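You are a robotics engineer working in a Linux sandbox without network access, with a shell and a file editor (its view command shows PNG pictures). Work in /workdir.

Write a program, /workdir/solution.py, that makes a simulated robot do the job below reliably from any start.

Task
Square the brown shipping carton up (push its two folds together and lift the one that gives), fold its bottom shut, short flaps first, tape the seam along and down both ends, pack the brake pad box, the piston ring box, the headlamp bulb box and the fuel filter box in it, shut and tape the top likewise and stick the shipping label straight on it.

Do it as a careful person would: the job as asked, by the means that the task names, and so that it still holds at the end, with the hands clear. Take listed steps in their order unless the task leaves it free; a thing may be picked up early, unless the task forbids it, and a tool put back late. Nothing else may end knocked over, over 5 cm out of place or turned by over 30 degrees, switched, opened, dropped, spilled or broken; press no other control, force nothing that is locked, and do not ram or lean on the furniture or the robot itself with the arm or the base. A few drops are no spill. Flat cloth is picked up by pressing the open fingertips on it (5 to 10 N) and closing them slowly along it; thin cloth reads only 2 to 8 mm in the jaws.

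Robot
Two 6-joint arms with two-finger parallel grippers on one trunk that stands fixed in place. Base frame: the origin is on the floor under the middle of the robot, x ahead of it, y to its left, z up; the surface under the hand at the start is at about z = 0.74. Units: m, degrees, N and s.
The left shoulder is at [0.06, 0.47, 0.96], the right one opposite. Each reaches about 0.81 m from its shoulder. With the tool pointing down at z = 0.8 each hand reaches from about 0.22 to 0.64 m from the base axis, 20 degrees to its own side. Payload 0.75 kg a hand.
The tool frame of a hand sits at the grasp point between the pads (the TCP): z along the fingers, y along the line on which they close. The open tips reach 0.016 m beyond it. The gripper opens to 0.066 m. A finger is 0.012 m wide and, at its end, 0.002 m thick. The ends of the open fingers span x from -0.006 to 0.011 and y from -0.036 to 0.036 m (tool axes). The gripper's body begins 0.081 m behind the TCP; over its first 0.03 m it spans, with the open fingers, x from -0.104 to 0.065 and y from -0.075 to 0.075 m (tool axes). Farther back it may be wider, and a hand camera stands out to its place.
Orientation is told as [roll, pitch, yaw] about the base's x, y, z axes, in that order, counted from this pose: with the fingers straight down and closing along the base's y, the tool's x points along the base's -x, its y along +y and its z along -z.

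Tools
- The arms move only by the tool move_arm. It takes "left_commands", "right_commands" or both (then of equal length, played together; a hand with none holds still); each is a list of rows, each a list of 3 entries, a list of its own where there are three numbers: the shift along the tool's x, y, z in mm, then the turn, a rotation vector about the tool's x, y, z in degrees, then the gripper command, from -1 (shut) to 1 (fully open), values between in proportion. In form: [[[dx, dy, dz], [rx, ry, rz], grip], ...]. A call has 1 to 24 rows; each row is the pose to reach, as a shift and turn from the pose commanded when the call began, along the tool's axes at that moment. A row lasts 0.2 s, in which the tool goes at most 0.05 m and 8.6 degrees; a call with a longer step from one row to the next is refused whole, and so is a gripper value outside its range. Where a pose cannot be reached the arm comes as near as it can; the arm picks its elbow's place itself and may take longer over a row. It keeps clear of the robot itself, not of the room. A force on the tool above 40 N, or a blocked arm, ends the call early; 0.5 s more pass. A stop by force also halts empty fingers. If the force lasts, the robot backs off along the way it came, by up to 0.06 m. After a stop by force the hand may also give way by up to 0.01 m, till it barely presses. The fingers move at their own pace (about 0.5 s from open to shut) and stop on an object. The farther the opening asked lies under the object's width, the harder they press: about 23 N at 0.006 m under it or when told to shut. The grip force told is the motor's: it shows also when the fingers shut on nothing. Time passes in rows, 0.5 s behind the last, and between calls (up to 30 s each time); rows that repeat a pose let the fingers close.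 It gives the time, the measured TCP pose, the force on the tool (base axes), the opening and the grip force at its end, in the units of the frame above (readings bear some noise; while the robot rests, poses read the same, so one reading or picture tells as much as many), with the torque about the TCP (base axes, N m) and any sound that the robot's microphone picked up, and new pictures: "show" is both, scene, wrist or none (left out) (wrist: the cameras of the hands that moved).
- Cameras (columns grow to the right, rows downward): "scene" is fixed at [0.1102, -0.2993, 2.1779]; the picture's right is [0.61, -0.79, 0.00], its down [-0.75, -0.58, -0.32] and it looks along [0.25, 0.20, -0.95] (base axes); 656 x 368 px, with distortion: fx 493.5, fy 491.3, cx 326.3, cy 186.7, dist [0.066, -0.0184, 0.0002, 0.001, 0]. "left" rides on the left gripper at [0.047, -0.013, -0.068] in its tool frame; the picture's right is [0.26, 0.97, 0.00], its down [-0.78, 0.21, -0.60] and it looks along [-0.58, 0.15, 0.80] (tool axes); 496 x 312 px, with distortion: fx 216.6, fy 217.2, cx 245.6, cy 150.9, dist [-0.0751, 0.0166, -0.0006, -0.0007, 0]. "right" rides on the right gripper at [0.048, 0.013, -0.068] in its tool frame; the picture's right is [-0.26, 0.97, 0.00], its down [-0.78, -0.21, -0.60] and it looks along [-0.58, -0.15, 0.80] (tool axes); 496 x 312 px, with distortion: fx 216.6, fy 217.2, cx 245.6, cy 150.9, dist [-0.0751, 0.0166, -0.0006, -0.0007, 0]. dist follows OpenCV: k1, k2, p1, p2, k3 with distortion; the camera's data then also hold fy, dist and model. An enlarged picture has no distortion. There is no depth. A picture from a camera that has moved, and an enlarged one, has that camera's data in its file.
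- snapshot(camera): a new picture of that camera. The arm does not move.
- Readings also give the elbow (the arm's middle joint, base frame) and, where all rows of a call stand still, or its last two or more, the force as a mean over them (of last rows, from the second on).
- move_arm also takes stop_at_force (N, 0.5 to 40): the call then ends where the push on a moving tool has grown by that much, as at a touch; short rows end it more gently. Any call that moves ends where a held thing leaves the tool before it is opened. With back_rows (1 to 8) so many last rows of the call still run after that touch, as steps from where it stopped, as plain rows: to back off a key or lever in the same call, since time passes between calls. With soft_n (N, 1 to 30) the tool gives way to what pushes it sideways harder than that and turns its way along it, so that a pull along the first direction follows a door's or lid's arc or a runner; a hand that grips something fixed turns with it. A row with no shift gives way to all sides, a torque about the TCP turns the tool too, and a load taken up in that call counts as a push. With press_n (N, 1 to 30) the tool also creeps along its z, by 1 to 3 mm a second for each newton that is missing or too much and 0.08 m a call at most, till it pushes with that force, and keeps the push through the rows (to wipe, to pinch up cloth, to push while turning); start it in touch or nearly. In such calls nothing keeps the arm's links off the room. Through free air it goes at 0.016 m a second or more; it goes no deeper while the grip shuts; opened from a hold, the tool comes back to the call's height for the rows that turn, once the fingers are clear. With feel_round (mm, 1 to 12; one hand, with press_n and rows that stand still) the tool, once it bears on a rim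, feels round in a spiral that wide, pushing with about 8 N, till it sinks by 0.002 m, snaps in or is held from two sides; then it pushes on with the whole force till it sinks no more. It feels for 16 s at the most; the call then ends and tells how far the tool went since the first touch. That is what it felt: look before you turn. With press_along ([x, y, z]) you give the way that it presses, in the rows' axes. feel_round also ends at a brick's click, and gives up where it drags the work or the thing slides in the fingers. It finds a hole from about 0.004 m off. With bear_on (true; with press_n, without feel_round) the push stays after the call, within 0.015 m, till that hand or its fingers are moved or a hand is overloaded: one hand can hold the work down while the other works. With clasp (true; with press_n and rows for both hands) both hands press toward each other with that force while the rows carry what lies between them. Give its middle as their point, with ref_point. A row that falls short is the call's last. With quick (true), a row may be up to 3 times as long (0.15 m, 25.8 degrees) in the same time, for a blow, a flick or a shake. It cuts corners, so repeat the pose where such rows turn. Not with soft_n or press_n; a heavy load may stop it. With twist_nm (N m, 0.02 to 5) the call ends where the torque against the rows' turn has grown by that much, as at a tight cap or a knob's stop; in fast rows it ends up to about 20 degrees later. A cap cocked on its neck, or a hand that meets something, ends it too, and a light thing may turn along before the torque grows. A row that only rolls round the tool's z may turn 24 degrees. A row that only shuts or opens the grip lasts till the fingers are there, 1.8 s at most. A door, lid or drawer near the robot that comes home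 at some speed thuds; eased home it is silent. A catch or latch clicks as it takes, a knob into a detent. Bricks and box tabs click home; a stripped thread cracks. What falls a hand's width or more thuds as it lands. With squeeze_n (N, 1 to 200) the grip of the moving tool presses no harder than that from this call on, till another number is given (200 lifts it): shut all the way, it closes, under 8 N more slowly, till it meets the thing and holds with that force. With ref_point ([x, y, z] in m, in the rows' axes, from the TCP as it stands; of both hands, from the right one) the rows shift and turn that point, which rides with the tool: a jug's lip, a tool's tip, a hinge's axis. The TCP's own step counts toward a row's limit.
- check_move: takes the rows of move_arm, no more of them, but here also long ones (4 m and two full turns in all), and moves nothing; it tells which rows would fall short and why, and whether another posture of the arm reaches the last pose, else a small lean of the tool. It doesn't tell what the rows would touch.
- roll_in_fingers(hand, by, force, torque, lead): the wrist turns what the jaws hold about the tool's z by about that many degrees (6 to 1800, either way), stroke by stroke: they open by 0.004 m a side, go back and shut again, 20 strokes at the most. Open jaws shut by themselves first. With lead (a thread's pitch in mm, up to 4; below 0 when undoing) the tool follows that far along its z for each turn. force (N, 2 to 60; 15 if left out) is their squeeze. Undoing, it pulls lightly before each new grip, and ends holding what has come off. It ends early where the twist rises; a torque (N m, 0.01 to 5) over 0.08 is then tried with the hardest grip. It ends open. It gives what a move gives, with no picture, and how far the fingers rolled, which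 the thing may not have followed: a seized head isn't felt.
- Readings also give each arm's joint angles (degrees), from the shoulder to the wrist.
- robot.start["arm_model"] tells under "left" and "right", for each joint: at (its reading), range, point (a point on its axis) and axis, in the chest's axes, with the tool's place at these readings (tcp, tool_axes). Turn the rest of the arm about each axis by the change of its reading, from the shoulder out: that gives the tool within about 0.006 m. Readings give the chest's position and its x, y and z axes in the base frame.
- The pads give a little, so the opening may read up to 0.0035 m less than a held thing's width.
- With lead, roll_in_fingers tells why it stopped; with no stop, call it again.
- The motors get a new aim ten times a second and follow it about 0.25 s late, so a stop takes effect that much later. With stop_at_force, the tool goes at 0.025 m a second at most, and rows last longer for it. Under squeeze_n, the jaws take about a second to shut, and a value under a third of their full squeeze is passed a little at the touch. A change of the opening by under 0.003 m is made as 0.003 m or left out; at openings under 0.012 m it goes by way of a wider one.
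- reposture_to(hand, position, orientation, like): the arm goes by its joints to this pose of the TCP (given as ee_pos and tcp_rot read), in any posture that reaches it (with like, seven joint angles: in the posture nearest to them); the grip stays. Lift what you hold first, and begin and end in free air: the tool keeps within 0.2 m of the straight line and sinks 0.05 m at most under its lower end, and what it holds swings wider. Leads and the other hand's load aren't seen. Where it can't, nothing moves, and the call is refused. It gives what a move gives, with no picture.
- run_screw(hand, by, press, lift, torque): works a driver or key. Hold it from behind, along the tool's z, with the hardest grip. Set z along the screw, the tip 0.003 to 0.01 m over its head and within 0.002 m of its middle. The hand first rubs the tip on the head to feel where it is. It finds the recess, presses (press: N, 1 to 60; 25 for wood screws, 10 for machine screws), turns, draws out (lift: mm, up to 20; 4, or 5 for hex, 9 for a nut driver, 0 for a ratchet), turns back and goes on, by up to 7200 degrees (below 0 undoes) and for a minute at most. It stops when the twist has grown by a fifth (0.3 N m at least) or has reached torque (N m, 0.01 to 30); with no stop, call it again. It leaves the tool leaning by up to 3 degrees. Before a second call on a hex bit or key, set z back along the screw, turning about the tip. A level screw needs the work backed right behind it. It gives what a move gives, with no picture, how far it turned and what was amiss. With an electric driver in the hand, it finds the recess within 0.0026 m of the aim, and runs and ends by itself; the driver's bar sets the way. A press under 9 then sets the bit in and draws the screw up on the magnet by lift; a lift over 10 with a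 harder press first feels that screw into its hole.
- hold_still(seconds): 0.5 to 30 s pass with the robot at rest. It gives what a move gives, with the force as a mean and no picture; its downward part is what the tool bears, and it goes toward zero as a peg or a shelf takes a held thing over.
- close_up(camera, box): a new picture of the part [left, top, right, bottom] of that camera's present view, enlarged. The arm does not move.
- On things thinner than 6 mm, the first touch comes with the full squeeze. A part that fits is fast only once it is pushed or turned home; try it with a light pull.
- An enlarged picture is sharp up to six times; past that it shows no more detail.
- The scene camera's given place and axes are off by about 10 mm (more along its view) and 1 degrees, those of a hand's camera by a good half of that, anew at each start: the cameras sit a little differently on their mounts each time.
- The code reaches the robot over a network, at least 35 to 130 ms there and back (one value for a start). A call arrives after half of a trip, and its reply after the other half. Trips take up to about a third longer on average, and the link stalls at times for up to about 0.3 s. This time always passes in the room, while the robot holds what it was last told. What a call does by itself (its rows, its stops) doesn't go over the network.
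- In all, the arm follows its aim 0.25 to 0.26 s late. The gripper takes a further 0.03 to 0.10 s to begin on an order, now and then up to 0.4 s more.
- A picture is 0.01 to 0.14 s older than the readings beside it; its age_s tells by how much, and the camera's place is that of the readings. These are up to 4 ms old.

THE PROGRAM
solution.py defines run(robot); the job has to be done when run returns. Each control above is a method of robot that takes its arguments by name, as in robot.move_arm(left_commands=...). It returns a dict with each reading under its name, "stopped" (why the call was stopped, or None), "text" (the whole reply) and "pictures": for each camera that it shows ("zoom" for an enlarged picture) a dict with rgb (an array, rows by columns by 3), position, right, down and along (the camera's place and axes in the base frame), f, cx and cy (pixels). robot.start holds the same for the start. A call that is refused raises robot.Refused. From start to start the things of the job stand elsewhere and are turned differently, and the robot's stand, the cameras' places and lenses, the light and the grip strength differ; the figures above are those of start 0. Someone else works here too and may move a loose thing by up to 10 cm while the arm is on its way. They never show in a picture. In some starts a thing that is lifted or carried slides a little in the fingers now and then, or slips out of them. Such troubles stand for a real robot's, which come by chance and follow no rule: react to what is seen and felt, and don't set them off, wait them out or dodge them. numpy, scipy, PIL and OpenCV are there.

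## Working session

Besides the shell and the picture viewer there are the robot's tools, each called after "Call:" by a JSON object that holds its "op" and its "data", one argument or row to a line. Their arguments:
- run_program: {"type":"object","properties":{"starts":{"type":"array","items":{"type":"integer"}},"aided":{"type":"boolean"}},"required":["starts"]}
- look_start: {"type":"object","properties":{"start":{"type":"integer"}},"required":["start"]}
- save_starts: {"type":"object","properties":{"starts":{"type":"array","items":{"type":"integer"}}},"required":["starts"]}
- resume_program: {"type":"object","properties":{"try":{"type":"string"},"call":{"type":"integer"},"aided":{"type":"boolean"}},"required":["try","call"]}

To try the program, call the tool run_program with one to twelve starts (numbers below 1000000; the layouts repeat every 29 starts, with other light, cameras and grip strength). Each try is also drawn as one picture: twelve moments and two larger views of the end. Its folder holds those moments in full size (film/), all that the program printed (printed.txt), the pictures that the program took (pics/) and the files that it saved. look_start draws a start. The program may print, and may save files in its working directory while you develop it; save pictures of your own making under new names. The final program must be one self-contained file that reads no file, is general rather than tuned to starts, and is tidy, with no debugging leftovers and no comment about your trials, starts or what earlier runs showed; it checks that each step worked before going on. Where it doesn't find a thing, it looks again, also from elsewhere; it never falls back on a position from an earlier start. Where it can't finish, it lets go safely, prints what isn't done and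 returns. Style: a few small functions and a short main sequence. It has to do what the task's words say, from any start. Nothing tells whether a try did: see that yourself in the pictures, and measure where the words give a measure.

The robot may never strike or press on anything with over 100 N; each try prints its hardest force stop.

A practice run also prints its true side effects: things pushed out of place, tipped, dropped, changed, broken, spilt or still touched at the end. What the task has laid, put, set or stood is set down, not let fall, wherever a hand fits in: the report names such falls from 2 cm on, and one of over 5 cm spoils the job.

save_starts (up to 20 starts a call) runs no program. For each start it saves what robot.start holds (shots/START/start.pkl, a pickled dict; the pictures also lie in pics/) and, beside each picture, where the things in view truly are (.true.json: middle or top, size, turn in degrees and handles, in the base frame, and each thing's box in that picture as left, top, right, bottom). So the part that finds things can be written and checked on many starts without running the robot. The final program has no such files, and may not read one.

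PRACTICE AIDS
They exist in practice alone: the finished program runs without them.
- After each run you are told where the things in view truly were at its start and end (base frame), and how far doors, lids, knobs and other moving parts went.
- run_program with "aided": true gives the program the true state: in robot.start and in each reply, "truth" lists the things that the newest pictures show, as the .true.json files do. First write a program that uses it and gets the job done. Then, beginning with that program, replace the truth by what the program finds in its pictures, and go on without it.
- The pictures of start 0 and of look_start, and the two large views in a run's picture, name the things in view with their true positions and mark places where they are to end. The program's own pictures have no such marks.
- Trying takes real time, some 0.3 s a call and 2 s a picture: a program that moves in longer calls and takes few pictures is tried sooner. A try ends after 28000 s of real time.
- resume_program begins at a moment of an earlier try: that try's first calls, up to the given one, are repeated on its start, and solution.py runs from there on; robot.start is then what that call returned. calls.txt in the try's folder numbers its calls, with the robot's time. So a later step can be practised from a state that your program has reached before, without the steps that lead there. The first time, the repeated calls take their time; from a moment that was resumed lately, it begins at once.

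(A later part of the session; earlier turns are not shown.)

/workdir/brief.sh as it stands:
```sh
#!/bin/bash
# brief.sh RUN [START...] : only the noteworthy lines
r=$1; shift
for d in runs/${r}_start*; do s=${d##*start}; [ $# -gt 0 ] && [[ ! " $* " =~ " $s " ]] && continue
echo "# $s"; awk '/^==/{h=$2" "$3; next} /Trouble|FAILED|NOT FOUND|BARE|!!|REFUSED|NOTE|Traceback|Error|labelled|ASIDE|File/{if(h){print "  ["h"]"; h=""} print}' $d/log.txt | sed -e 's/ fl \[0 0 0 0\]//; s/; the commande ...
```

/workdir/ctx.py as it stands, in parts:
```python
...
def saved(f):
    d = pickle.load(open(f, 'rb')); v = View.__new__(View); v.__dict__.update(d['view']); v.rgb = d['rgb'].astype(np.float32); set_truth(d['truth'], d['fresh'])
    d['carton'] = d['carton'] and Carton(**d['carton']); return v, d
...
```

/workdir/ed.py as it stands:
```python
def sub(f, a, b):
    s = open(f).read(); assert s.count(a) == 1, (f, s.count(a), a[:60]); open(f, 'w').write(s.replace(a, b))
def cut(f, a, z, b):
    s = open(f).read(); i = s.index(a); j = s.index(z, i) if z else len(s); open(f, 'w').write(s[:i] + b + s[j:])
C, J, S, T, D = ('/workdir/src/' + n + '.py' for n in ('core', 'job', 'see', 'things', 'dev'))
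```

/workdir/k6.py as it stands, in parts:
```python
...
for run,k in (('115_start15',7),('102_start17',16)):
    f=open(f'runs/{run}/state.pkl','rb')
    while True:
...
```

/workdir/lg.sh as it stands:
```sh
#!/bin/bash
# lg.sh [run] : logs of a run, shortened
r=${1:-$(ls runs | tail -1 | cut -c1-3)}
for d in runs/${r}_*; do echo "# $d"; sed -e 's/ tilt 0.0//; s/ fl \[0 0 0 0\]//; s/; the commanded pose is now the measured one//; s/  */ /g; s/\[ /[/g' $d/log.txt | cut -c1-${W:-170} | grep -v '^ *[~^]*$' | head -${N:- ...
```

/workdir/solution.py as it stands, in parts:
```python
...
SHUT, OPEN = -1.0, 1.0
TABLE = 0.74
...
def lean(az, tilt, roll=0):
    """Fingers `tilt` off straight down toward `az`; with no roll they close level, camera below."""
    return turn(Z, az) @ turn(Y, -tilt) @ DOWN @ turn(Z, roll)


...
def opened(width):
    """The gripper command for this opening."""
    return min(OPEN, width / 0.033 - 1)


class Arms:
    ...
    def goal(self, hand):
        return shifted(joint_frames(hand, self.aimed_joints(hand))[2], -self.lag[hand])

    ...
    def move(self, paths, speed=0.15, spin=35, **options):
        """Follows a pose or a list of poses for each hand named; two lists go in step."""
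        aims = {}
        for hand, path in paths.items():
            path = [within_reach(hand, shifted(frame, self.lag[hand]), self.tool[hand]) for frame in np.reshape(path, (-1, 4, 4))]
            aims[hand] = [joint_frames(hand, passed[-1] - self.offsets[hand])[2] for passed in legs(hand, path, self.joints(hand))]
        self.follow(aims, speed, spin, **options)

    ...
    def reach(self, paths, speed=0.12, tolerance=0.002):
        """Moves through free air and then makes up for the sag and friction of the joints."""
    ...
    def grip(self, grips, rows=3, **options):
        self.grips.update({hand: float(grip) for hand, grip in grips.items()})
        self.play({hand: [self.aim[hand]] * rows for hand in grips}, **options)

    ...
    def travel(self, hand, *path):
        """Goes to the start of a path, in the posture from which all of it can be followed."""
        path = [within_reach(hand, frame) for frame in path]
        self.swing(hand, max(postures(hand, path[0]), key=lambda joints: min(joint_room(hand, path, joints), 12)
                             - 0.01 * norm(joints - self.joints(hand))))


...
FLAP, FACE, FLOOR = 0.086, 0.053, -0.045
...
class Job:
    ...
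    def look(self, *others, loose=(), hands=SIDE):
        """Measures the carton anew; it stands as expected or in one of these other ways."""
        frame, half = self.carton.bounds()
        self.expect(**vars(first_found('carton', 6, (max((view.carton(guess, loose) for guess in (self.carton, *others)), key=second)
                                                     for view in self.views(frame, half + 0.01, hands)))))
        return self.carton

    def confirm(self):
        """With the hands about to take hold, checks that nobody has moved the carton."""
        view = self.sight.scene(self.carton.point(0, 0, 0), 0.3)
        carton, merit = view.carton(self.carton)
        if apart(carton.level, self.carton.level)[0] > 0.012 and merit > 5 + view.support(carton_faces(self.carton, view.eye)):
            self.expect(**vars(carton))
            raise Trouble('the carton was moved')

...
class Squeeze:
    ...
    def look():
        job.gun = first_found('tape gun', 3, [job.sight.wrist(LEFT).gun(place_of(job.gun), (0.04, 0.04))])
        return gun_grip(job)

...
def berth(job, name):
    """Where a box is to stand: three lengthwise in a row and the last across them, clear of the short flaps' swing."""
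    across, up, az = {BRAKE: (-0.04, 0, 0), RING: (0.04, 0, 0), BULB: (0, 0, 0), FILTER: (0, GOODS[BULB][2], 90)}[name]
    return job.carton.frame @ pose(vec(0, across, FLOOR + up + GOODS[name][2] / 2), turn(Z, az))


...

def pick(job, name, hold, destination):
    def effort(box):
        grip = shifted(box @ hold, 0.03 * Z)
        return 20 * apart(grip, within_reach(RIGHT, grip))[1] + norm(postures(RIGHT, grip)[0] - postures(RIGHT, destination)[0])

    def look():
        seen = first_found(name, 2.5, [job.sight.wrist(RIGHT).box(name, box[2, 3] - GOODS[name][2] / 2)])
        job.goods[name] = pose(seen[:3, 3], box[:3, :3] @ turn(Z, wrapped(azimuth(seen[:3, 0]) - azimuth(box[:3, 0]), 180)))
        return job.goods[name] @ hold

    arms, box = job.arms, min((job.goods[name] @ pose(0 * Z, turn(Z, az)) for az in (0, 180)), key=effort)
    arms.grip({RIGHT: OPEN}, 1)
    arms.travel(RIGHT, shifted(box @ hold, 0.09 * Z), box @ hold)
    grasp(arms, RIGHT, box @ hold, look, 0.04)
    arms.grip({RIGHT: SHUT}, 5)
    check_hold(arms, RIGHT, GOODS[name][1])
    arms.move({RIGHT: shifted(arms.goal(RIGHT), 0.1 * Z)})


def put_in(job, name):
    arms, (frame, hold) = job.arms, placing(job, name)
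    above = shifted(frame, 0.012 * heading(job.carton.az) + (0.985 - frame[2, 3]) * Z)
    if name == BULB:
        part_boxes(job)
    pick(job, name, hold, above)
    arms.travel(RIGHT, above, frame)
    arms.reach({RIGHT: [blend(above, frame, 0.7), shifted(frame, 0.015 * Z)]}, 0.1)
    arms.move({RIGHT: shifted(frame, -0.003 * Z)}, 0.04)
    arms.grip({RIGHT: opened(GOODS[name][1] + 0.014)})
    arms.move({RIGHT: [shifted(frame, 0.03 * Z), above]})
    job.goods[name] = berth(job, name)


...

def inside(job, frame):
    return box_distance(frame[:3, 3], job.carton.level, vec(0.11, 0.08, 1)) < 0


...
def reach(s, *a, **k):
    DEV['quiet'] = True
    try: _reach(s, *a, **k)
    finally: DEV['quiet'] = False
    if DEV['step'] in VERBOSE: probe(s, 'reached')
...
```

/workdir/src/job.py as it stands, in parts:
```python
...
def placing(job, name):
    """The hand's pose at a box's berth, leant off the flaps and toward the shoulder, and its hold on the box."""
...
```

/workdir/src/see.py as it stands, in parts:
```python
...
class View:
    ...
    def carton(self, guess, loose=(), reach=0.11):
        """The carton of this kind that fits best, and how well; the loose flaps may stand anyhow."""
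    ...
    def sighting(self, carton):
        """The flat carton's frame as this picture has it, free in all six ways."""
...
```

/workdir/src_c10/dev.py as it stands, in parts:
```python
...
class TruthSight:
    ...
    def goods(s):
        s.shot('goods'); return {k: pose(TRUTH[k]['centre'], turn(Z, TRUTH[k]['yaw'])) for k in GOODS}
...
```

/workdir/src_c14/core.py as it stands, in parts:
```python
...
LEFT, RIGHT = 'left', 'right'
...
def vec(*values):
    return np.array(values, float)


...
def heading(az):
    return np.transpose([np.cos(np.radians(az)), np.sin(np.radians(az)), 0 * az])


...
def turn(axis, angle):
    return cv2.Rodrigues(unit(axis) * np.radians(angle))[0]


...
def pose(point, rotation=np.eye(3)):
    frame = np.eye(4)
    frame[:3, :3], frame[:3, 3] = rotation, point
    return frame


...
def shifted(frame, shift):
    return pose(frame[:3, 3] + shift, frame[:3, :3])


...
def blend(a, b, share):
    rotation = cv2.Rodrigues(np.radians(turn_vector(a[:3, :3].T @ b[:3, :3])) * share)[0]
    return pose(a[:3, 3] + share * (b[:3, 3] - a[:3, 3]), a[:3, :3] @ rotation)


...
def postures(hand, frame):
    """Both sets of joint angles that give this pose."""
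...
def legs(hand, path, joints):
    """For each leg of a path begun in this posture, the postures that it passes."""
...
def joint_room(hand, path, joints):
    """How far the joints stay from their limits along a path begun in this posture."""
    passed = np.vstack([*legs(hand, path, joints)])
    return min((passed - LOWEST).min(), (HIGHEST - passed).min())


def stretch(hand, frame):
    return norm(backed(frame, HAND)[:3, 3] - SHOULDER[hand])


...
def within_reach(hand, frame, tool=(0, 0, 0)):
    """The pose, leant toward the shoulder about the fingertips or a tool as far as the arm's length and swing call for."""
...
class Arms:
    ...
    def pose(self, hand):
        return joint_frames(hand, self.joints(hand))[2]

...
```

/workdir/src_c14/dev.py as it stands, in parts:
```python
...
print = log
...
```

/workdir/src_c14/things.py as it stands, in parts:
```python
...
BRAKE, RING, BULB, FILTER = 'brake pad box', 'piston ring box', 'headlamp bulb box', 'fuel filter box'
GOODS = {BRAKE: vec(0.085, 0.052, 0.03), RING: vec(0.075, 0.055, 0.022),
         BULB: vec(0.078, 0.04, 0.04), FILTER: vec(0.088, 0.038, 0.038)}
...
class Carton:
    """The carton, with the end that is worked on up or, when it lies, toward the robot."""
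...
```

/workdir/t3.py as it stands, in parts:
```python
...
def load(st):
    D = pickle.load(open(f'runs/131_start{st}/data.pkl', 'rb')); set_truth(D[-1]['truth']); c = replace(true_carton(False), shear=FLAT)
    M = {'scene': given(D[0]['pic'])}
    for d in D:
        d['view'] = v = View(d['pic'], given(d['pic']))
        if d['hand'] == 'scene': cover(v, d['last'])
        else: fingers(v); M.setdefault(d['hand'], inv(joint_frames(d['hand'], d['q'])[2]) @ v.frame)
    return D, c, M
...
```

```bash
cd /workdir && ls runs/152_start56 runs/152_start56/film runs/152_start56/pics | head -60; sed -n '783,797p' runs/152_start56/calls.txt | cut -c1-260
```

```text
runs/152_start56:
0590_pack_scene.pkl
0598_pack_right.pkl
0604_pack_right.pkl
0616_pack_right.pkl
0646_pack_scene.pkl
0654_pack_right.pkl
0656_pack_scene.pkl
0664_pack_right.pkl
0670_pack_right.pkl
0682_pack_right.pkl
0710_pack_scene.pkl
0718_pack_right.pkl
0721_pack_scene.pkl
0729_pack_right.pkl
0735_pack_right.pkl
0770_pack_right.pkl
0805_pack_scene.pkl
0813_pack_right.pkl
0815_pack_scene.pkl
0823_pack_right.pkl
0829_pack_right.pkl
0840_pack_right.pkl
0868_pack_scene.pkl
0876_pack_right.pkl
calls.txt
film
film.png
log.txt
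pics
printed.txt
solution.py
state.pkl

runs/152_start56/film:
00_0s.png
01_1021s.png
02_1112s.png
03_1155s.png
04_1191s.png
05_1217s.png
06_1240s.png
07_1250s.png
08_1265s.png
09_1282s.png
10_1296s.png
11_1298s.png

runs/152_start56/pics:
638_scene.json
638_scene.png
640_left.json
640_left.png
641_right.json
641_right.png
642_scene.json
642_scene.png
643_zoom.json
643_zoom.png
644_scene.json
783 1202.0 s move_arm
784 1202.1 s snapshot
785 1204.3 s move_arm
786 1206.5 s move_arm
787 1207.5 s move_arm
788 1209.9 s move_arm
789 1211.2 s move_arm
790 1211.9 s move_arm
791 1212.7 s move_arm
792 1213.5 s move_arm
793 1213.6 s snapshot
794 1214.8 s move_arm
795 1214.9 s snapshot
796 1217.0 s move_arm
797 1217.0 s snapshot
```

```bash
cd /workdir && cat dry.py | head -90; cat dry2.py | head -50; cat dryhooks.py | head -60
```

```text
"""Kinematic dry run of solution.py from its embedded STATE."""
import sys, os, pickle, base64, numpy as np
src=open('/workdir/solution.py').read(); os.makedirs('/tmp/dry',exist_ok=True); os.chdir('/tmp/dry')
for f in os.listdir('.'): os.remove(f)
g={'__name__':'dry'}; exec(src,g); globals().update({k:v for k,v in g.items() if not k.startswith('__') and k!='print'})
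g['DRY']=True
st=pickle.loads(base64.b64decode(g['STATE'])) if 'STATE' in g else None
s0=pickle.load(open('/workdir/shots/0/start.pkl','rb'))
class Fake:
    class Refused(Exception): pass
    def __init__(s):
        s.T={h:(st['cmd'][h] if st else pose(s0[h+'_ee_pos'],rpy(*s0[h+'_tcp_rot']))) for h in HANDS}
        s.q={h:ik(h,s.T[h],(st or {}).get('q_',{}).get(h))[0] for h in HANDS}; s.t=0
        s.start=s.reply()
    def reply(s):
        r=dict(stopped=None,text='',time_s=s.t,pictures=dict(s0['pictures'],zoom=s0['pictures']['scene']))
        for h in HANDS:
            r[h+'_ee_pos']=s.T[h][:3,3].copy(); r[h+'_tcp_rot']=Rot.from_matrix(s.T[h][:3,:3]@R0).as_euler('xyz',degrees=True)
            r[h+'_ft_force']=[0,0,0]; r[h+'_torque']=[0,0,0]; r[h+'_finger_gap']=.004; r[h+'_grasp_force']=0; r[h+'_joint angles']=np.insert(s.q[h],2,0)
        return r
    def move_arm(s,**k):
        for h in HANDS:
            if h+'_commands' in k:
                P=[s.T[h]@pose(np.array(r[0])/1000,Rot.from_rotvec(r[1],degrees=True).as_matrix()) for r in k[h+'_commands']]
                s.q[h]=trace(h,P,s.q[h])[0][-1]; s.T[h]=P[-1]; n=len(P)
        s.t+=.2*n+.5
        return s.reply()
    def reposture_to(s,hand,position,orientation,like=None):
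        s.T[hand]=pose(position,rpy(*orientation)); q,D=ik(hand,s.T[hand],np.delete(like,2) if like else s.q[hand]); s.q[hand]=q
        if D>.602 or (q<LO).any() or (q>HI).any(): g['log']('   PLAN jump',hand,q.round(),D)
        return s.reply()
    def __getattr__(s,n): return lambda **k: s.reply()
g['run'](Fake())
print(''.join(l for l in open('log.txt') if 'PLAN' in l or len(sys.argv)>1) if os.path.exists('log.txt') else '', 'dry done')
"""Kinematic dry run of solution.py on layouts: dry2.py [layouts]. Reports reach, joint limits, leans forced by reach, near collisions."""
import sys, os, pickle, numpy as np
sys.path.insert(0, '/workdir'); from lay import layout
src = open('/workdir/solution.py').read(); os.makedirs('/tmp/dry', exist_ok=True); os.chdir('/tmp/dry')
def one(n):
    g = {'__name__': 'builtins', 'DRY': True}; exec(src, g); g.pop('STATE', None); globals().update({k: v for k, v in g.items() if not k.startswith('__') and k not in ('print', 'run', 'ALL', 'ERR', 'TIMES')})
    s0 = pickle.load(open(f'/workdir/shots/{n}/start.pkl', 'rb')); T = layout(n); W = {}
    lab = T['shipping label']; L = pose(vec(*lab['centre']), turn(Z, lab['yaw'] + 90)); H = pose(vec(*at(L, (-.155, -.164, 0))[:2], .778), L[:3, :3])
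    a, b = np.array(T['left wall']['pivot']), np.array(T['back wall']['pivot']); m = a + (b - a) / .24 * .035
    things = {'stand': (pose(vec(-.1, 0, .74)), vec(.26, .6, .093)), 'table': (pose(vec(.6, 0, .7)), vec(.4, 1, .03)), 'feeder': (shifted(L, vec(.012, 0, -.04)), vec(.045, .045, .036)), 'leaflet': (pose(vec(H[0, 3] + .45, m[1], .8)), vec(.06, .22, .2)),
              'gun': (H @ pose(vec(.13, .026, 0)), vec(.054, .054, .029)), 'handle': (H @ pose(vec(.1, -.005, 0)), vec(.15, .03, .02))}
    for k in GOODS:
        if k in T: things[k[:6]] = (pose(T[k]['centre'], turn(Z, T[k]['yaw'])), GOODS[k] / 2)
    def warn(kind, v):
        os.environ.get("V") and __import__("builtins").print(DEV["n"], DEV["step"], kind, round(v), Fake.me.T["left"][:3,3], Fake.me.q["left"].round()); k = (DEV["step"], kind); W[k] = max(W.get(k, -1e9), v)
    class Fake:
        class Refused(Exception): pass
        def __init__(s):
            s.q = {h: np.delete(s0[h + '_joint angles'], 2) for h in SIDE}; s.T = {h: joint_frames(h, s.q[h])[2] for h in SIDE}; s.t = 0; s.start = s.reply(); Fake.me = s
        def reply(s):
            r = dict(stopped=None, text='heard: rip', time_s=round(s.t), pictures=dict(s0['pictures']))
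            for h in SIDE:
                r[h + '_ee_pos'] = backed(s.T[h], TIP)[:3, 3] - SAG * Z; r[h + '_tcp_rot'] = Rotation.from_matrix(s.T[h][:3, :3] @ DOWN).as_euler('xyz', degrees=True)
                r[h + '_ft_force'] = r[h + '_torque'] = [0, 0, 0]; r[h + '_finger_gap'] = DEV.get('gap', .004); r[h + '_joint angles'] = np.insert(s.q[h], 2, 0)
            return r
        def check(s, h, q):
            over = np.maximum(q - HIGHEST, LOWEST - q)
            if over.max() > -2: warn(f'{h[0]} limit q{over.argmax()}', over.max())
            c, r = arm_balls(h, q); keep = np.ones(len(r), bool); keep[[14, 17]] = False; c = c - SAG * Z
            for k, box in things.items():
                if k in DEV.get('ignore', ()): continue
                d = (box_distance(c, *box) - r)[keep].min()
                if d < .005: warn(f'{h[0]} hits {k}', -d * 1000)
            o = LEFT if h == RIGHT else RIGHT; c2, r2 = arm_balls(o, s.q[o]); d = (norm(c[:, None] - c2, axis=-1) - r2 - r[:, None])[keep][:, keep].min()
            if d < .005: warn('arms touch', -d * 1000)
        def move_arm(s, **k):
            P = {h: [backed(backed(s.T[h], TIP) @ pose(np.array(r[0]) / 1000, Rotation.from_rotvec(r[1], degrees=True).as_matrix()), -TIP) for r in k[h + '_commands']] for h in SIDE if h + '_commands' in k}
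            n = len(next(iter(P.values())))
            for i in range(n):
                for h in P:
                    d = apart(backed(s.T[h], TIP), backed(P[h][i], TIP))
                    if d[0] > .05 or d[1] > 8.6: warn('row too long', d[1])
                    q = following(h, P[h][i], s.q[h]); j = np.abs(q - s.q[h]).max()
                    if j > 30: warn(f'{h[0]} jump', j)
                    s.q[h], s.T[h] = q, P[h][i]
                for h in P: s.check(h, s.q[h])
            s.t += .2 * n + .5
            return s.reply()
        def reposture_to(s, hand, position, orientation, like):
            q = np.delete(like, 2)
Believe.goods = lambda s: {k: pose(T[k]['centre'], turn(Z, T[k]['yaw'])) if k in T else pose(vec(.45, -.4, .76)) for k in GOODS}
Believe.held_gun = lambda s, guess: guess
def _box(s, k, *a):
    if k[:6] in DEV.setdefault('ignore', set()): return DEV['job'].carton.frame
    DEV['gap'] = GOODS[k][1]; DEV['ignore'].add(k[:6]); return Believe.goods(s)[k]
Believe.box = _box
g['squeeze_open'] = lambda job, *a: job.expect(shear=90, y=job.carton.y - .02)
def _roll_off(job, frames, way, forces, least=0):
    inv_ = inv(job.carton.frame)
    for f in frames:
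        p = at(inv_ @ f, job.arms.tool[LEFT])
        if abs(p[0]) < .145 and p[2] < .07: job.arms.move({LEFT: f})
g['roll_off'] = _roll_off
```

View /workdir/runs/152_start56/film/06_1240s.png

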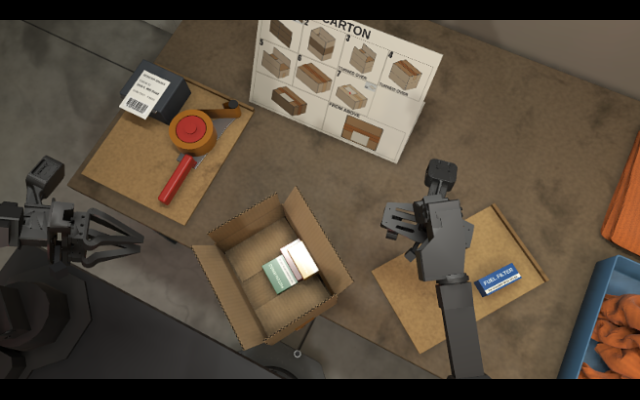

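```bash
cd /workdir && export OMP_NUM_THREADS=1 && cat > t17.py <<'E'
exec(open('ctx.py').read())
def state(run, k):
    f = open(f'runs/{run}/state.pkl', 'rb')
    while True:
        s = pickle.load(f)
        if s['k'] == k: return s
s = state('151_start56', 9)
class J: pass
job = J(); job.__dict__.update(s['job']); job.carton = Carton(**s['job']['carton']); job.carton = replace(job.carton, x=.427, y=.049, az=49)
for name in GOODS:
    frame, hold = placing(job, name); above = shifted(frame, 0.012 * heading(job.carton.az) + (0.985 - frame[2, 3]) * Z)
    print(name, stretch(RIGHT, frame).round(3), frame[:3, 2])
    for f in (within_reach(RIGHT, above), within_reach(RIGHT, blend(above, frame, .7)), frame): print('   ', *np.round(postures(RIGHT, f)), stretch(RIGHT, f).round(3))
    for q in postures(RIGHT, within_reach(RIGHT, above)):
        print('  room', joint_room(RIGHT, [within_reach(RIGHT, above), frame], q).round(), np.round([p[-1] for p in legs(RIGHT, [frame], q)]))
for az in (0, 180):
    g = pose(vec(.63, -.298, .769), turn(Z, 146 + az)) @ placing(job, BULB)[1]
    print(az, np.round(postures(RIGHT, within_reach(RIGHT, shifted(g, .1 * Z)))))
print(s['arms']['offsets'])
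E
python3 t17.py
```

```text
brake pad box 0.581 [ 0.346  0.042 -0.937]
    [ 56.  43.  41. -16.  70.   6.] [  56.   43.   41.  164.  -70. -174.] 0.586
    [ 56.  58.  38. -16.  71.   9.] [  56.   58.   38.  164.  -71. -171.] 0.59
    [ 56.  61.  44. -17.  62.  12.] [  56.   61.   44.  163.  -62. -168.] 0.581
  room 9.0 [[ 56.  61.  44. -17.  62.  12.]]
  room 1.0 [[  56.   61.   44.  163.  -62. -168.]]
piston ring box 0.579 [-0.007  0.349 -0.937]
    [54. 44. 39. 13. 69.  7.] [  54.   44.   39. -167.  -69. -173.] 0.588
    [54. 58. 40. 13. 66.  4.] [  54.   58.   40. -167.  -66. -176.] 0.587
    [54. 62. 46. 14. 57.  1.] [  54.   62.   46. -166.  -57. -179.] 0.579
  room 8.0 [[54. 62. 46. 14. 57.  1.]]
  room -4.0 [[  54.   62.   46. -166.  -57. -179.]]
headlamp bulb box 0.58 [ 0.17   0.195 -0.966]
    [55. 43. 40. -2. 69.  6.] [  55.   43.   40.  178.  -69. -174.] 0.588
    [55. 57. 38. -2. 70.  7.] [  55.   57.   38.  178.  -70. -173.] 0.59
    [55. 60. 45. -2. 60.  7.] [  55.   60.   45.  178.  -60. -173.] 0.58
  room 10.0 [[55. 60. 45. -2. 60.  7.]]
  room -3.0 [[  55.   60.   45.  178.  -60. -173.]]
fuel filter box 0.586 [ 0.14   0.198 -0.97 ]
    [55. 43. 40.  0. 69. 96.] [  55.   43.   40. -180.  -69.  -84.] 0.587
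    [55. 55. 38.  0. 71. 96.] [  55.   55.   38. -180.  -71.  -84.] 0.59
    [55. 58. 41. -0. 67. 96.] [  55.   58.   41. -180.  -67.  -84.] 0.586
  room 12.0 [[55. 58. 41. -0. 67. 96.]]
  room -5.0 [[  55.   58.   41. -180.  -67.  -84.]]
0 [[  13.   53.   39.   12.   84. -133.]
 [  13.   53.   39. -168.  -84.   47.]]
180 [[  21.   48.   48.  -13.   75.   58.]
 [  21.   48.   48.  167.  -75. -122.]]
{'left': array([ 1.164, -0.171,  0.179, -0.303, -1.088, -3.948]), 'right': array([-0.085, -0.157,  0.248, -2.07 ,  2.954,  0.119])}
```

```bash
cd /workdir && python3 - <<'E'
from ed import *
sub(J, "    arms.move({RIGHT: shifted(arms.goal(RIGHT), 0.1 * Z)})\n", "    arms.move({RIGHT: [shifted(arms.goal(RIGHT), 0.06 * Z), over_flaps(arms.goal(RIGHT))]})\n")
sub(J, "def pick(job, name, hold, destination):", '''def over_flaps(frame):
    return shifted(frame, (TABLE + 0.255 - frame[2, 3]) * Z)


def pick(job, name, destination, hold):''')
cut(J, "def put_in(job, name):", "def inside(", '''def lower_into(job, frame, short):
    """Comes down into the carton, to a little short of a pose, and gives the way out."""
    above = shifted(over_flaps(frame), 0.012 * heading(job.carton.az))
    job.arms.travel(RIGHT, above, frame)
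    job.arms.reach({RIGHT: [blend(above, frame, 0.7), shifted(frame, short * Z)]}, 0.1)
    return [shifted(frame, 0.03 * Z), above]


def part_boxes(job):
    """Opens the fingers between the two flat boxes, which slides them to the walls."""
    arms, frame = job.arms, job.carton.frame @ pose((FLOOR + 0.008) * Z, lean(0, 15))
    arms.grip({RIGHT: SHUT}, 1)
    way_out = lower_into(job, frame, 0.03)
    arms.reach({RIGHT: frame}, 0.05)
    for width in (0.02, 0.032, 0.043, 0.02):
        arms.grip({RIGHT: opened(width)}, 1)
    arms.move({RIGHT: way_out})
    job.look()


def put_in(job, name):
    if name == BULB:
        part_boxes(job)
    pick(job, name, *placing(job, name))
    with suppress(Trouble):
        job.confirm()
    arms, frame = job.arms, placing(job, name)[0]
    way_out = lower_into(job, frame, 0.015)
    arms.move({RIGHT: shifted(frame, -0.003 * Z)}, 0.04)
    arms.grip({RIGHT: opened(GOODS[name][1] + 0.014)})
    arms.move({RIGHT: way_out})
    job.goods[name] = berth(job, name)


''')
E
./b.py -s && python3 -c "exec(open('solution.py').read())"
```

```text
(no output)
```

Call:
{"op": "run_program", "data": {
  "starts": [118,120,122,123,124,125,127,128,130,132,133,143],
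  "aided": true
}}

```text
start 118: the program ran to its end; ended at 1998 s after 1139 calls; force stops 0; side effects: none; picture: runs/153_start118/film.png
truly, at the start (base frame, m): brake pad box middle [0.516, -0.458, 0.764], turned 172.0 degrees; brown shipping carton inside top [0.402, 0.001, 0.828], turned -95.0 degrees; piston ring box middle [0.523, -0.358, 0.76], turned 179.0 degrees; headlamp bulb box middle [0.366, -0.447, 0.769], turned 177.0 degrees; fuel filter box middle [0.374, -0.347, 0.768], turned 174.0 degrees; shipping label middle [0.496, 0.459, 0.824], turned -93.0 degrees; brown shipping carton left bottom flap middle [0.36, 0.04, 0.749], turned to 0.0 degrees (shut 90.0, open 0.0); brown shipping carton front bottom flap middle [0.353, 0.005, 0.742], turned to 0.0 degrees (shut 90.0, open 0.0); brown shipping carton back bottom flap middle [0.339, -0.164, 0.752], turned to 0.0 degrees (shut 90.0, open 0.0); brown shipping carton left wall middle [0.449, 0.032, 0.749], turned to 2.0 degrees (shut 90.0, open 0.0); spares board middle [0.435, -0.402, 0.75], turned 86.0 degrees; brown shipping carton back wall middle [0.432, -0.172, 0.752], turned to 178.0 degrees (shut 90.0, open 0.0); brown shipping carton back top flap middle [0.526, -0.18, 0.752], turned to 0.0 degrees (shut 90.0, open 0.0); brown shipping carton left top flap middle [0.539, 0.025, 0.749], turned to 0.0 degrees (shut 90.0, open 0.0); brown shipping carton front top flap middle [0.54, -0.011, 0.742], turned to 0.0 degrees (shut 90.0, open 0.0); red tape gun middle [0.427, 0.316, 0.778], turned -3.0 degrees
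truly, at the end (base frame, m): brown shipping carton middle [0.439, -0.046, 0.792], turned -137.0 degrees; shipping label middle [0.354, 0.043, 0.845], turned 133.0 degrees; brown shipping carton left top flap middle [0.437, 0.068, 0.838], turned to 91.0 degrees (shut 90.0, open 0.0); brown shipping carton front top flap middle [0.41, -0.014, 0.843], turned to 90.2 degrees (shut 90.0, open 0.0); brown shipping carton back top flap middle [0.346, 0.045, 0.843], turned to 90.1 degrees (shut 90.0, open 0.0); brown shipping carton left wall middle [0.467, 0.098, 0.792], turned to 87.8 degrees (shut 90.0, open 0.0); brown shipping carton back wall middle [0.317, 0.077, 0.792], turned to 92.2 degrees (shut 90.0, open 0.0); brown shipping carton right top flap middle [0.319, -0.037, 0.839], turned to 90.7 degrees (shut 90.0, open 0.0); brown shipping carton front bottom flap middle [0.41, -0.014, 0.742], turned to 90.0 degrees (shut 90.0, open 0.0); red tape gun middle [0.437, 0.313, 0.778], turned 0.0 degrees; carton leaflet middle [0.755, 0.095, 0.873], turned -88.0 degrees; brown shipping carton right wall middle [0.288, -0.067, 0.792], turned to 87.8 degrees (shut 90.0, open 0.0); spares board middle [0.435, -0.402, 0.75], turned 86.0 degrees; tape board middle [0.432, 0.38, 0.75], turned -93.0 degrees; label feeder middle [0.522, 0.458, 0.786], turned -93.0 degrees
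truly, parts that move: brown shipping carton left bottom flap turns from 90 (shut) to 0 (open) degrees: 0 at the start, 0 to 152.1 on the way, 89.8 at the end; brown shipping carton front bottom flap turns from 90 (shut) to 0 (open) degrees: 0 at the start, -42.6 to 90.3 on the way, 90 at the end; brown shipping carton back bottom flap turns from 90 (shut) to 0 (open) degrees: 0 at the start, -43 to 90.3 on the way, 90 at the end; brown shipping carton left wall turns from 90 (shut) to 0 (open) degrees: 2 at the start, 2 to 135 on the way, 87.8 at the end; brown shipping carton back wall turns from 90 (shut) to 0 (open) degrees: 178 at the start, 45 to 178 on the way, 92.2 at the end; brown shipping carton back top flap turns from 90 (shut) to 0 (open) degrees: 0 at the start, -45.1 to 90.3 on the way, 90.1 at the end; brown shipping carton left top flap turns from 90 (shut) to 0 (open) degrees: 0 at the start, 0 to 151.9 on the way, 91 at the end; brown shipping carton front top flap turns from 90 (shut) to 0 (open) degrees: 0 at the start, -44 to 90.3 on the way, 90.2 at the end

start 120: the simulator could not run this start; take another

start 122: the simulator could not run this start; take another

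start 123: the simulator could not run this start; take another

start 124: the program ran to its end; ended at 1750 s after 971 calls; force stops 0; side effects: none; picture: runs/153_start124/film.png
truly, at the start (base frame, m): brake pad box middle [0.626, -0.402, 0.764], turned -176.0 degrees; brown shipping carton inside top [0.43, 0.08, 0.828], turned -91.0 degrees; piston ring box middle [0.613, -0.303, 0.76], turned -169.0 degrees; headlamp bulb box middle [0.477, -0.422, 0.769], turned -171.0 degrees; fuel filter box middle [0.464, -0.323, 0.768], turned -174.0 degrees; shipping label middle [0.588, 0.519, 0.824], turned -91.0 degrees; brown shipping carton left bottom flap middle [0.385, 0.116, 0.749], turned to 0.0 degrees (shut 90.0, open 0.0); brown shipping carton front bottom flap middle [0.381, 0.081, 0.742], turned to 0.0 degrees (shut 90.0, open 0.0); brown shipping carton left wall middle [0.475, 0.115, 0.749], turned to 2.0 degrees (shut 90.0, open 0.0); brown shipping carton back bottom flap middle [0.379, -0.089, 0.752], turned to 0.0 degrees (shut 90.0, open 0.0); brown shipping carton back wall middle [0.472, -0.09, 0.752], turned to 178.0 degrees (shut 90.0, open 0.0); brown shipping carton left top flap middle [0.565, 0.113, 0.749], turned to 0.0 degrees (shut 90.0, open 0.0); brown shipping carton front top flap middle [0.569, 0.078, 0.742], turned to 0.0 degrees (shut 90.0, open 0.0); brown shipping carton back top flap middle [0.566, -0.092, 0.752], turned to 0.0 degrees (shut 90.0, open 0.0); red tape gun middle [0.524, 0.373, 0.778], turned -1.0 degrees; spares board middle [0.535, -0.364, 0.75], turned 98.0 degrees
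truly, at the end (base frame, m): brown shipping carton middle [0.465, -0.023, 0.792], turned -133.0 degrees; shipping label middle [0.375, 0.064, 0.845], turned 137.0 degrees; brown shipping carton front top flap middle [0.433, 0.006, 0.843], turned to 90.2 degrees (shut 90.0, open 0.0); brown shipping carton left top flap middle [0.454, 0.09, 0.838], turned to 90.9 degrees (shut 90.0, open 0.0); brown shipping carton right top flap middle [0.345, -0.023, 0.839], turned to 90.7 degrees (shut 90.0, open 0.0); brown shipping carton back top flap middle [0.365, 0.061, 0.843], turned to 90.3 degrees (shut 90.0, open 0.0); brown shipping carton left wall middle [0.482, 0.123, 0.792], turned to 87.8 degrees (shut 90.0, open 0.0); brown shipping carton right wall middle [0.316, -0.056, 0.792], turned to 87.8 degrees (shut 90.0, open 0.0); brown shipping carton back wall middle [0.333, 0.09, 0.792], turned to 92.2 degrees (shut 90.0, open 0.0); brown shipping carton back bottom flap middle [0.365, 0.061, 0.742], turned to 90.0 degrees (shut 90.0, open 0.0); carton leaflet middle [0.846, 0.087, 0.873], turned -92.0 degrees; spares board middle [0.535, -0.364, 0.75], turned 98.0 degrees
truly, parts that move: brown shipping carton left bottom flap turns from 90 (shut) to 0 (open) degrees: 0 at the start, 0 to 151.8 on the way, 89.8 at the end; brown shipping carton front bottom flap turns from 90 (shut) to 0 (open) degrees: 0 at the start, -46.6 to 90.3 on the way, 90 at the end; brown shipping carton left wall turns from 90 (shut) to 0 (open) degrees: 2 at the start, 2 to 135 on the way, 87.8 at the end; brown shipping carton back bottom flap turns from 90 (shut) to 0 (open) degrees: 0 at the start, -45.8 to 90.3 on the way, 90 at the end; brown shipping carton back wall turns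 from 90 (shut) to 0 (open) degrees: 178 at the start, 45 to 178 on the way, 92.2 at the end; brown shipping carton left top flap turns from 90 (shut) to 0 (open) degrees: 0 at the start, 0 to 151.5 on the way, 90.9 at the end; brown shipping carton front top flap turns from 90 (shut) to 0 (open) degrees: 0 at the start, -46.3 to 90.3 on the way, 90.2 at the end; brown shipping carton back top flap turns from 90 (shut) to 0 (open) degrees: 0 at the start, -45.4 to 90.3 on the way, 90.3 at the end

start 125: the simulator could not run this start; take another

start 127: the simulator could not run this start; take another

start 128: the simulator could not run this start; take another

start 130: the simulator could not run this start; take another

start 132: the program did not end by itself; ended at 126 s after 59 calls; force stops 0; side effects: none; picture: runs/153_start132/film.png
truly, at the start (base frame, m): brake pad box middle [0.452, -0.417, 0.764], turned 99.0 degrees; brown shipping carton inside top [0.327, 0.12, 0.828], turned -79.0 degrees; piston ring box middle [0.549, -0.394, 0.76], turned 106.0 degrees; headlamp bulb box middle [0.417, -0.271, 0.769], turned 104.0 degrees; fuel filter box middle [0.515, -0.248, 0.768], turned 101.0 degrees; shipping label middle [0.514, 0.558, 0.824], turned -86.0 degrees; brown shipping carton left wall middle [0.364, 0.163, 0.749], turned to 2.0 degrees (shut 90.0, open 0.0); brown shipping carton left bottom flap middle [0.276, 0.146, 0.749], turned to 0.0 degrees (shut 90.0, open 0.0); brown shipping carton front bottom flap middle [0.279, 0.11, 0.742], turned to 0.0 degrees (shut 90.0, open 0.0); brown shipping carton left top flap middle [0.453, 0.179, 0.749], turned to 0.0 degrees (shut 90.0,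 open 0.0); brown shipping carton front top flap middle [0.463, 0.146, 0.742], turned to 0.0 degrees (shut 90.0, open 0.0); brown shipping carton back bottom flap middle [0.311, -0.056, 0.752], turned to 0.0 degrees (shut 90.0, open 0.0); brown shipping carton back wall middle [0.403, -0.039, 0.752], turned to 178.0 degrees (shut 90.0, open 0.0); spares board middle [0.481, -0.322, 0.75], turned 13.0 degrees; brown shipping carton back top flap middle [0.495, -0.021, 0.752], turned to 0.0 degrees (shut 90.0, open 0.0); red tape gun middle [0.462, 0.407, 0.778], turned 4.0 degrees
truly, at the end (base frame, m): brown shipping carton middle [0.371, 0.128, 0.742], turned -79.0 degrees; brake pad box middle [0.452, -0.417, 0.764], turned 99.0 degrees; brown shipping carton inside top [0.327, 0.12, 0.828], turned -79.0 degrees; piston ring box middle [0.549, -0.394, 0.76], turned 106.0 degrees; headlamp bulb box middle [0.417, -0.271, 0.769], turned 104.0 degrees; fuel filter box middle [0.515, -0.248, 0.768], turned 101.0 degrees; shipping label middle [0.514, 0.558, 0.824], turned -86.0 degrees
truly, parts that move: brown shipping carton left wall turns from 90 (shut) to 0 (open) degrees: 2 at the start, 2 to 2 on the way, 2 at the end; brown shipping carton left bottom flap turns from 90 (shut) to 0 (open) degrees: 0 at the start, 0 to 0 on the way, 0 at the end; brown shipping carton front bottom flap turns from 90 (shut) to 0 (open) degrees: 0 at the start, 0 to 0 on the way, 0 at the end; brown shipping carton left top flap turns from 90 (shut) to 0 (open) degrees: 0 at the start, 0 to 0 on the way, 0 at the end; brown shipping carton front top flap turns from 90 (shut) to 0 (open) degrees: 0 at the start, 0 to 0 on the way, 0 at the end; brown shipping carton back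 bottom flap turns from 90 (shut) to 0 (open) degrees: 0 at the start, 0 to 0 on the way, 0 at the end; brown shipping carton back wall turns from 90 (shut) to 0 (open) degrees: 178 at the start, 178 to 178 on the way, 178 at the end; brown shipping carton back top flap turns from 90 (shut) to 0 (open) degrees: 0 at the start, 0 to 0 on the way, 0 at the end

start 133: the simulator could not run this start; take another

start 143: the simulator could not run this start; take another
```

```bash
cd /workdir && ls -la runs/153_* | head -70 | cut -c1-110; df -h /workdir /tmp; free -m; dmesg 2>/dev/null | tail -5; cat /sys/fs/cgroup/memory.events 2>/dev/null; cat runs/153_start132/printed.txt | tail
```

```text
runs/153_start118:
total 109832
drwxr-xr-x   4 agent agent   12288 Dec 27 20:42 .
drwxr-xr-x 208 agent agent   12288 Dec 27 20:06 ..
-rw-r--r--   1 agent agent  982939 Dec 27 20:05 0003_survey_scene.pkl
-rw-r--r--   1 agent agent  623370 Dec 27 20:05 0007_survey_left.pkl
-rw-r--r--   1 agent agent  623773 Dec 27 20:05 0010_survey_left.pkl
-rw-r--r--   1 agent agent  623848 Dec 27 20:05 0013_survey_left.pkl
-rw-r--r--   1 agent agent  624022 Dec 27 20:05 0016_survey_left.pkl
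-rw-r--r--   1 agent agent  623998 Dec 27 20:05 0019_survey_left.pkl
-rw-r--r--   1 agent agent  623986 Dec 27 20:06 0024_survey_left.pkl
-rw-r--r--   1 agent agent  983702 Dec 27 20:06 0026_survey_scene.pkl
-rw-r--r--   1 agent agent  624021 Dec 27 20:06 0031_survey_right.pkl
-rw-r--r--   1 agent agent  624021 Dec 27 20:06 0035_survey_right.pkl
-rw-r--r--   1 agent agent  624731 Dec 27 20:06 0038_survey_right.pkl
-rw-r--r--   1 agent agent  625239 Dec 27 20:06 0041_survey_right.pkl
-rw-r--r--   1 agent agent  625188 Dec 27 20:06 0044_survey_right.pkl
-rw-r--r--   1 agent agent  625243 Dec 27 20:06 0049_survey_right.pkl
-rw-r--r--   1 agent agent  984861 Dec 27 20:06 0051_survey_scene.pkl
-rw-r--r--   1 agent agent  984861 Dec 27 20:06 0053_survey_scene.pkl
-rw-r--r--   1 agent agent  984861 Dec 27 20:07 0055_survey_scene.pkl
-rw-r--r--   1 agent agent  984861 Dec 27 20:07 0057_survey_scene.pkl
-rw-r--r--   1 agent agent  984861 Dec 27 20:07 0058_square_up_scene.pkl
-rw-r--r--   1 agent agent  985099 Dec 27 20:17 0067_square_up_scene.pkl
-rw-r--r--   1 agent agent  985111 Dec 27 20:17 0077_square_up_scene.pkl
-rw-r--r--   1 agent agent  985127 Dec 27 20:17 0090_square_up_scene.pkl
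-rw-r--r--   1 agent agent  625457 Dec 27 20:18 0095_square_up_right.pkl
-rw-r--r--   1 agent agent  985188 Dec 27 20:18 0098_stand_up_scene.pkl
-rw-r--r--   1 agent agent  985179 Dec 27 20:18 0106_stand_up_scene.pkl
-rw-r--r--   1 agent agent  985186 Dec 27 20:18 0116_stand_up_scene.pkl
-rw-r--r--   1 agent agent  985186 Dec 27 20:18 0118_spread_scene.pkl
-rw-r--r--   1 agent agent  985180 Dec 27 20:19 0129_spread_scene.pkl
-rw-r--r--   1 agent agent  985126 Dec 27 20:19 0141_spread_scene.pkl
-rw-r--r--   1 agent agent  985180 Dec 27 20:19 0143_fold_short_flaps_scene.pkl
-rw-r--r--   1 agent agent  985180 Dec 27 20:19 0145_fold_short_flaps_scene.pkl
-rw-r--r--   1 agent agent  985140 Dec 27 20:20 0154_fold_short_flaps_scene.pkl
-rw-r--r--   1 agent agent  985186 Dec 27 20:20 0170_fold_short_flaps_scene.pkl
-rw-r--r--   1 agent agent  985199 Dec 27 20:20 0172_fold_short_flaps_scene.pkl
-rw-r--r--   1 agent agent  985153 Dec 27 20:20 0181_fold_short_flaps_scene.pkl
-rw-r--r--   1 agent agent  985146 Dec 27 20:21 0199_fold_short_flaps_scene.pkl
-rw-r--r--   1 agent agent  985159 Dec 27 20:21 0201_fold_short_flaps_scene.pkl
-rw-r--r--   1 agent agent  985194 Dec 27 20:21 0210_fold_short_flaps_scene.pkl
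-rw-r--r--   1 agent agent  985075 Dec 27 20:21 0225_fold_short_flaps_scene.pkl
-rw-r--r--   1 agent agent  985101 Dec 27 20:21 0227_shut_and_tape_scene.pkl
-rw-r--r--   1 agent agent  985101 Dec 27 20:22 0229_shut_and_hold_scene.pkl
-rw-r--r--   1 agent agent  985112 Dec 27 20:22 0240_shut_and_hold_scene.pkl
-rw-r--r--   1 agent agent  985086 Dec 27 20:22 0268_shut_and_hold_scene.pkl
-rw-r--r--   1 agent agent  985166 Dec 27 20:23 0270_take_gun_scene.pkl
-rw-r--r--   1 agent agent  625363 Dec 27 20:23 0275_take_gun_left.pkl
-rw-r--r--   1 agent agent  625399 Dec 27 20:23 0281_take_gun_left.pkl
-rw-r--r--   1 agent agent  984959 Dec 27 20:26 0396_is_sealed_scene.pkl
-rw-r--r--   1 agent agent  985039 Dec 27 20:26 0398_is_sealed_scene.pkl
-rw-r--r--   1 agent agent  625387 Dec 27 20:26 0402_is_sealed_left.pkl
-rw-r--r--   1 agent agent  625426 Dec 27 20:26 0408_is_sealed_right.pkl
-rw-r--r--   1 agent agent  985174 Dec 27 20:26 0415_take_gun_scene.pkl
-rw-r--r--   1 agent agent  625435 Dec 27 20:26 0419_take_gun_left.pkl
-rw-r--r--   1 agent agent  625446 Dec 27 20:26 0425_take_gun_left.pkl
-rw-r--r--   1 agent agent  984959 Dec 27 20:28 0480_is_sealed_scene.pkl
-rw-r--r--   1 agent agent  985039 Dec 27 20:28 0482_is_sealed_scene.pkl
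-rw-r--r--   1 agent agent  625387 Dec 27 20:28 0486_is_sealed_left.pkl
-rw-r--r--   1 agent agent  625426 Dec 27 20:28 0490_is_sealed_right.pkl
-rw-r--r--   1 agent agent  985174 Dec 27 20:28 0496_take_gun_scene.pkl
-rw-r--r--   1 agent agent  625435 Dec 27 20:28 0500_take_gun_left.pkl
-rw-r--r--   1 agent agent  625446 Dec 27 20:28 0506_take_gun_left.pkl
-rw-r--r--   1 agent agent  984959 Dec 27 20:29 0555_is_sealed_scene.pkl
-rw-r--r--   1 agent agent  985039 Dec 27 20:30 0557_is_sealed_scene.pkl
-rw-r--r--   1 agent agent  625387 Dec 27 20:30 0561_is_sealed_left.pkl
-rw-r--r--   1 agent agent  625426 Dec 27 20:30 0565_is_sealed_right.pkl
-rw-r--r--   1 agent agent  985094 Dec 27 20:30 0567_tip_over_scene.pkl
-rw-r--r--   1 agent agent  985142 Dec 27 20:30 0579_tip_over_scene.pkl
Filesystem      Size  Used Avail Use% Mounted on
/dev/vda        252G  7.7G   74G  10% /
/dev/vda        252G  7.7G   74G  10% /
               total        used        free      shared  buff/cache   available
Mem:            3984         384        3064          13         775        3600
Swap:              0           0           0
```

```bash
cd /workdir && N=60 ./brief.sh 153
```

```text
# 118
 [5 shut_and_tape]
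 held [3 -3 19] f8 [2 -2 10] ASIDE+16 f8.5 [4 14 12] f8 [1 2 20] f8.5
 BARE tape [47 47 45 47 49 53] [41 42 43] [54 57 59 59 59 60] [1 48 56]
 held [1 -3 29] ASIDE+16 f3
 BARE tape [47 46 45 46 49 53] [38 41 43] [55 58 59 60 60 60] [1 48 55]
 [12 put_label_on]
 labelled False LABEL [387 245 31] yaw -46 tilt 0
 labelled True LABEL [1 36 52] yaw 0 tilt 0
# 120
# 122
# 123
# 124
 [12 put_label_on]
 labelled False LABEL [479 195 31] yaw -48 tilt 0
 labelled True LABEL [6 38 52] yaw -0 tilt 0
# 125
# 127
# 128
# 130
# 132
# 133
# 143
```

```bash
cd /workdir && export OMP_NUM_THREADS=1 && cat > t18.py <<'E'
import resource
exec(open('ctx.py').read())
rss = lambda: resource.getrusage(resource.RUSAGE_SELF).ru_maxrss // 1024
print('base', rss())
fs = sorted(glob.glob('runs/153_start118/00[0-5]*_survey_*.pkl')); vs = [saved(f) for f in fs if 'scene' not in f or '0053' in f]
c = vs[0][1]['carton']; t = time.time()
for v, d in vs: v.sighting(c)
print(len(vs), rss(), time.time() - t)
E
python3 t18.py; for d in runs/153_*; do echo $d $(ls $d | tail -4 | tr '\n' ' '); done; du -sh runs; N=80 ./lg.sh 153 | grep -A45 start118 | cut -c1-170
```

```text
base 102
13 543 11.216235876083374
runs/153_start118 pics printed.txt solution.py state.pkl
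runs/153_start120 pics printed.txt solution.py state.pkl
runs/153_start122 pics printed.txt solution.py state.pkl
runs/153_start123 pics printed.txt solution.py state.pkl
runs/153_start124 pics printed.txt solution.py state.pkl
runs/153_start125 pics printed.txt solution.py state.pkl
runs/153_start127 pics printed.txt solution.py state.pkl
runs/153_start128 pics printed.txt solution.py state.pkl
runs/153_start130 pics printed.txt solution.py state.pkl
runs/153_start132 pics printed.txt solution.py state.pkl
runs/153_start133 pics printed.txt solution.py state.pkl
runs/153_start143 pics printed.txt solution.py state.pkl
6.1G	runs
# runs/153_start118
== 0 survey 0 t=0
 4 (0.455,-0.098) az 85 sh 2 lying m 23 
 55 tape gun [338 301] -3 m 27 err [5 -2 0] -1
 57 spares board [428 -407] 175 m 23 err [-7 -5 -1] -1
 offsets [2.8 0.1 -0.3 -5.5 -1.8 -0.4] [-1.6 -0.3 0.2 2.3 2.3 4. ]
== 1 square_up 57 t=134
 59 (0.437,-0.094) az 84 sh 2 lying m 29 
 68 (0.426,-0.066) az 83 sh 2 lying m 32 gauge [-2. -6. -1.]
 91 (0.436,-0.035) az 84 sh 90 lying fl [0 0 -1 0] m 53 
 wrist (0.434,-0.035) az 83 sh 90 lying fl [0 0 0 1] 
== 2 stand_up 96 t=238
 117 (0.376,0.057) az 53 sh 74 fl [1 -3 -4 -2] m 38 
== 3 spread 117 t=279
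 142 (0.377,0.062) az 47 sh 90 fl [3 -2 -23 -23] m 52 
== 4 fold_short_flaps 142 t=338
 171 (0.375,0.062) az 47 sh 89 fl [68 -2 -24 -23] m 60 
 200 (0.376,0.064) az 48 sh 88 fl [67 69 -24 -23] m 51 
 226 (0.375,0.063) az 48 sh 89 fl [91 95 -24 -23] m 50 
== 5 shut_and_tape 226 t=495
 270 tape gun [337 300] -4 m 24 err [4 -3 0] -1
 275 tape gun [338 302] -4 m 15 err [5 -1 0] -1
 281 tape gun [337 303] -4 m 18 err [4 0 0] -1
 held [3 -3 19] f8 [2 -2 10] ASIDE+16 f8.5 [4 14 12] f8 [1 2 20] f8.5
 397 (0.379,0.062) az 47 sh 88 m 32 
 BARE tape [47 47 45 47 49 53] [41 42 43] [54 57 59 59 59 60] [1 48 56]
 415 tape gun [346 301] -6 m 23 err [4 -3 0] -1
 419 tape gun [346 302] -6 m 15 err [4 -2 0] -1
 425 tape gun [347 303] -5 m 17 err [5 -1 0] -1
 held [1 -3 29] ASIDE+16 f3
 BARE tape [47 46 45 46 49 53] [38 41 43] [55 58 59 60 60 60] [1 48 55]
 496 tape gun [341 297] -5 m 23 err [4 -3 0] -1
 500 tape gun [341 298] -5 m 16 err [4 -2 0] -1
 506 tape gun [341 300] -5 m 19 err [4 0 0] -1
 held [2 -4 20] f8.5
 tape [46 46 45 47 48 54] [39 40 43] [56 57 59 60 60 60] [54 49 56]
== 6 tip_over 565 t=1062
 601 (0.439,-0.024) az 90 sh 92 lying based fl [1 0 -2 0] m 50 
== 7 stand_up 601 t=1122
 622 (0.389,0.012) az 40 sh 92 based fl [4 -1 0 -1] m 33 
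== 8 spread 622 t=1160
 647 (0.378,0.016) az 43 sh 92 based fl [3 -1 -24 -25] m 51 
== 9 pack 647 t=1208
 657 brake pad box [509 -462] 171 m 14 err [-7 -4 0] -1
 688 brake pad box [404 -14] 44 m 10 err [-2 -4 0] -1
 699 piston ring box [517 -363] 177 m 13 err [-6 -5 0] -2
```

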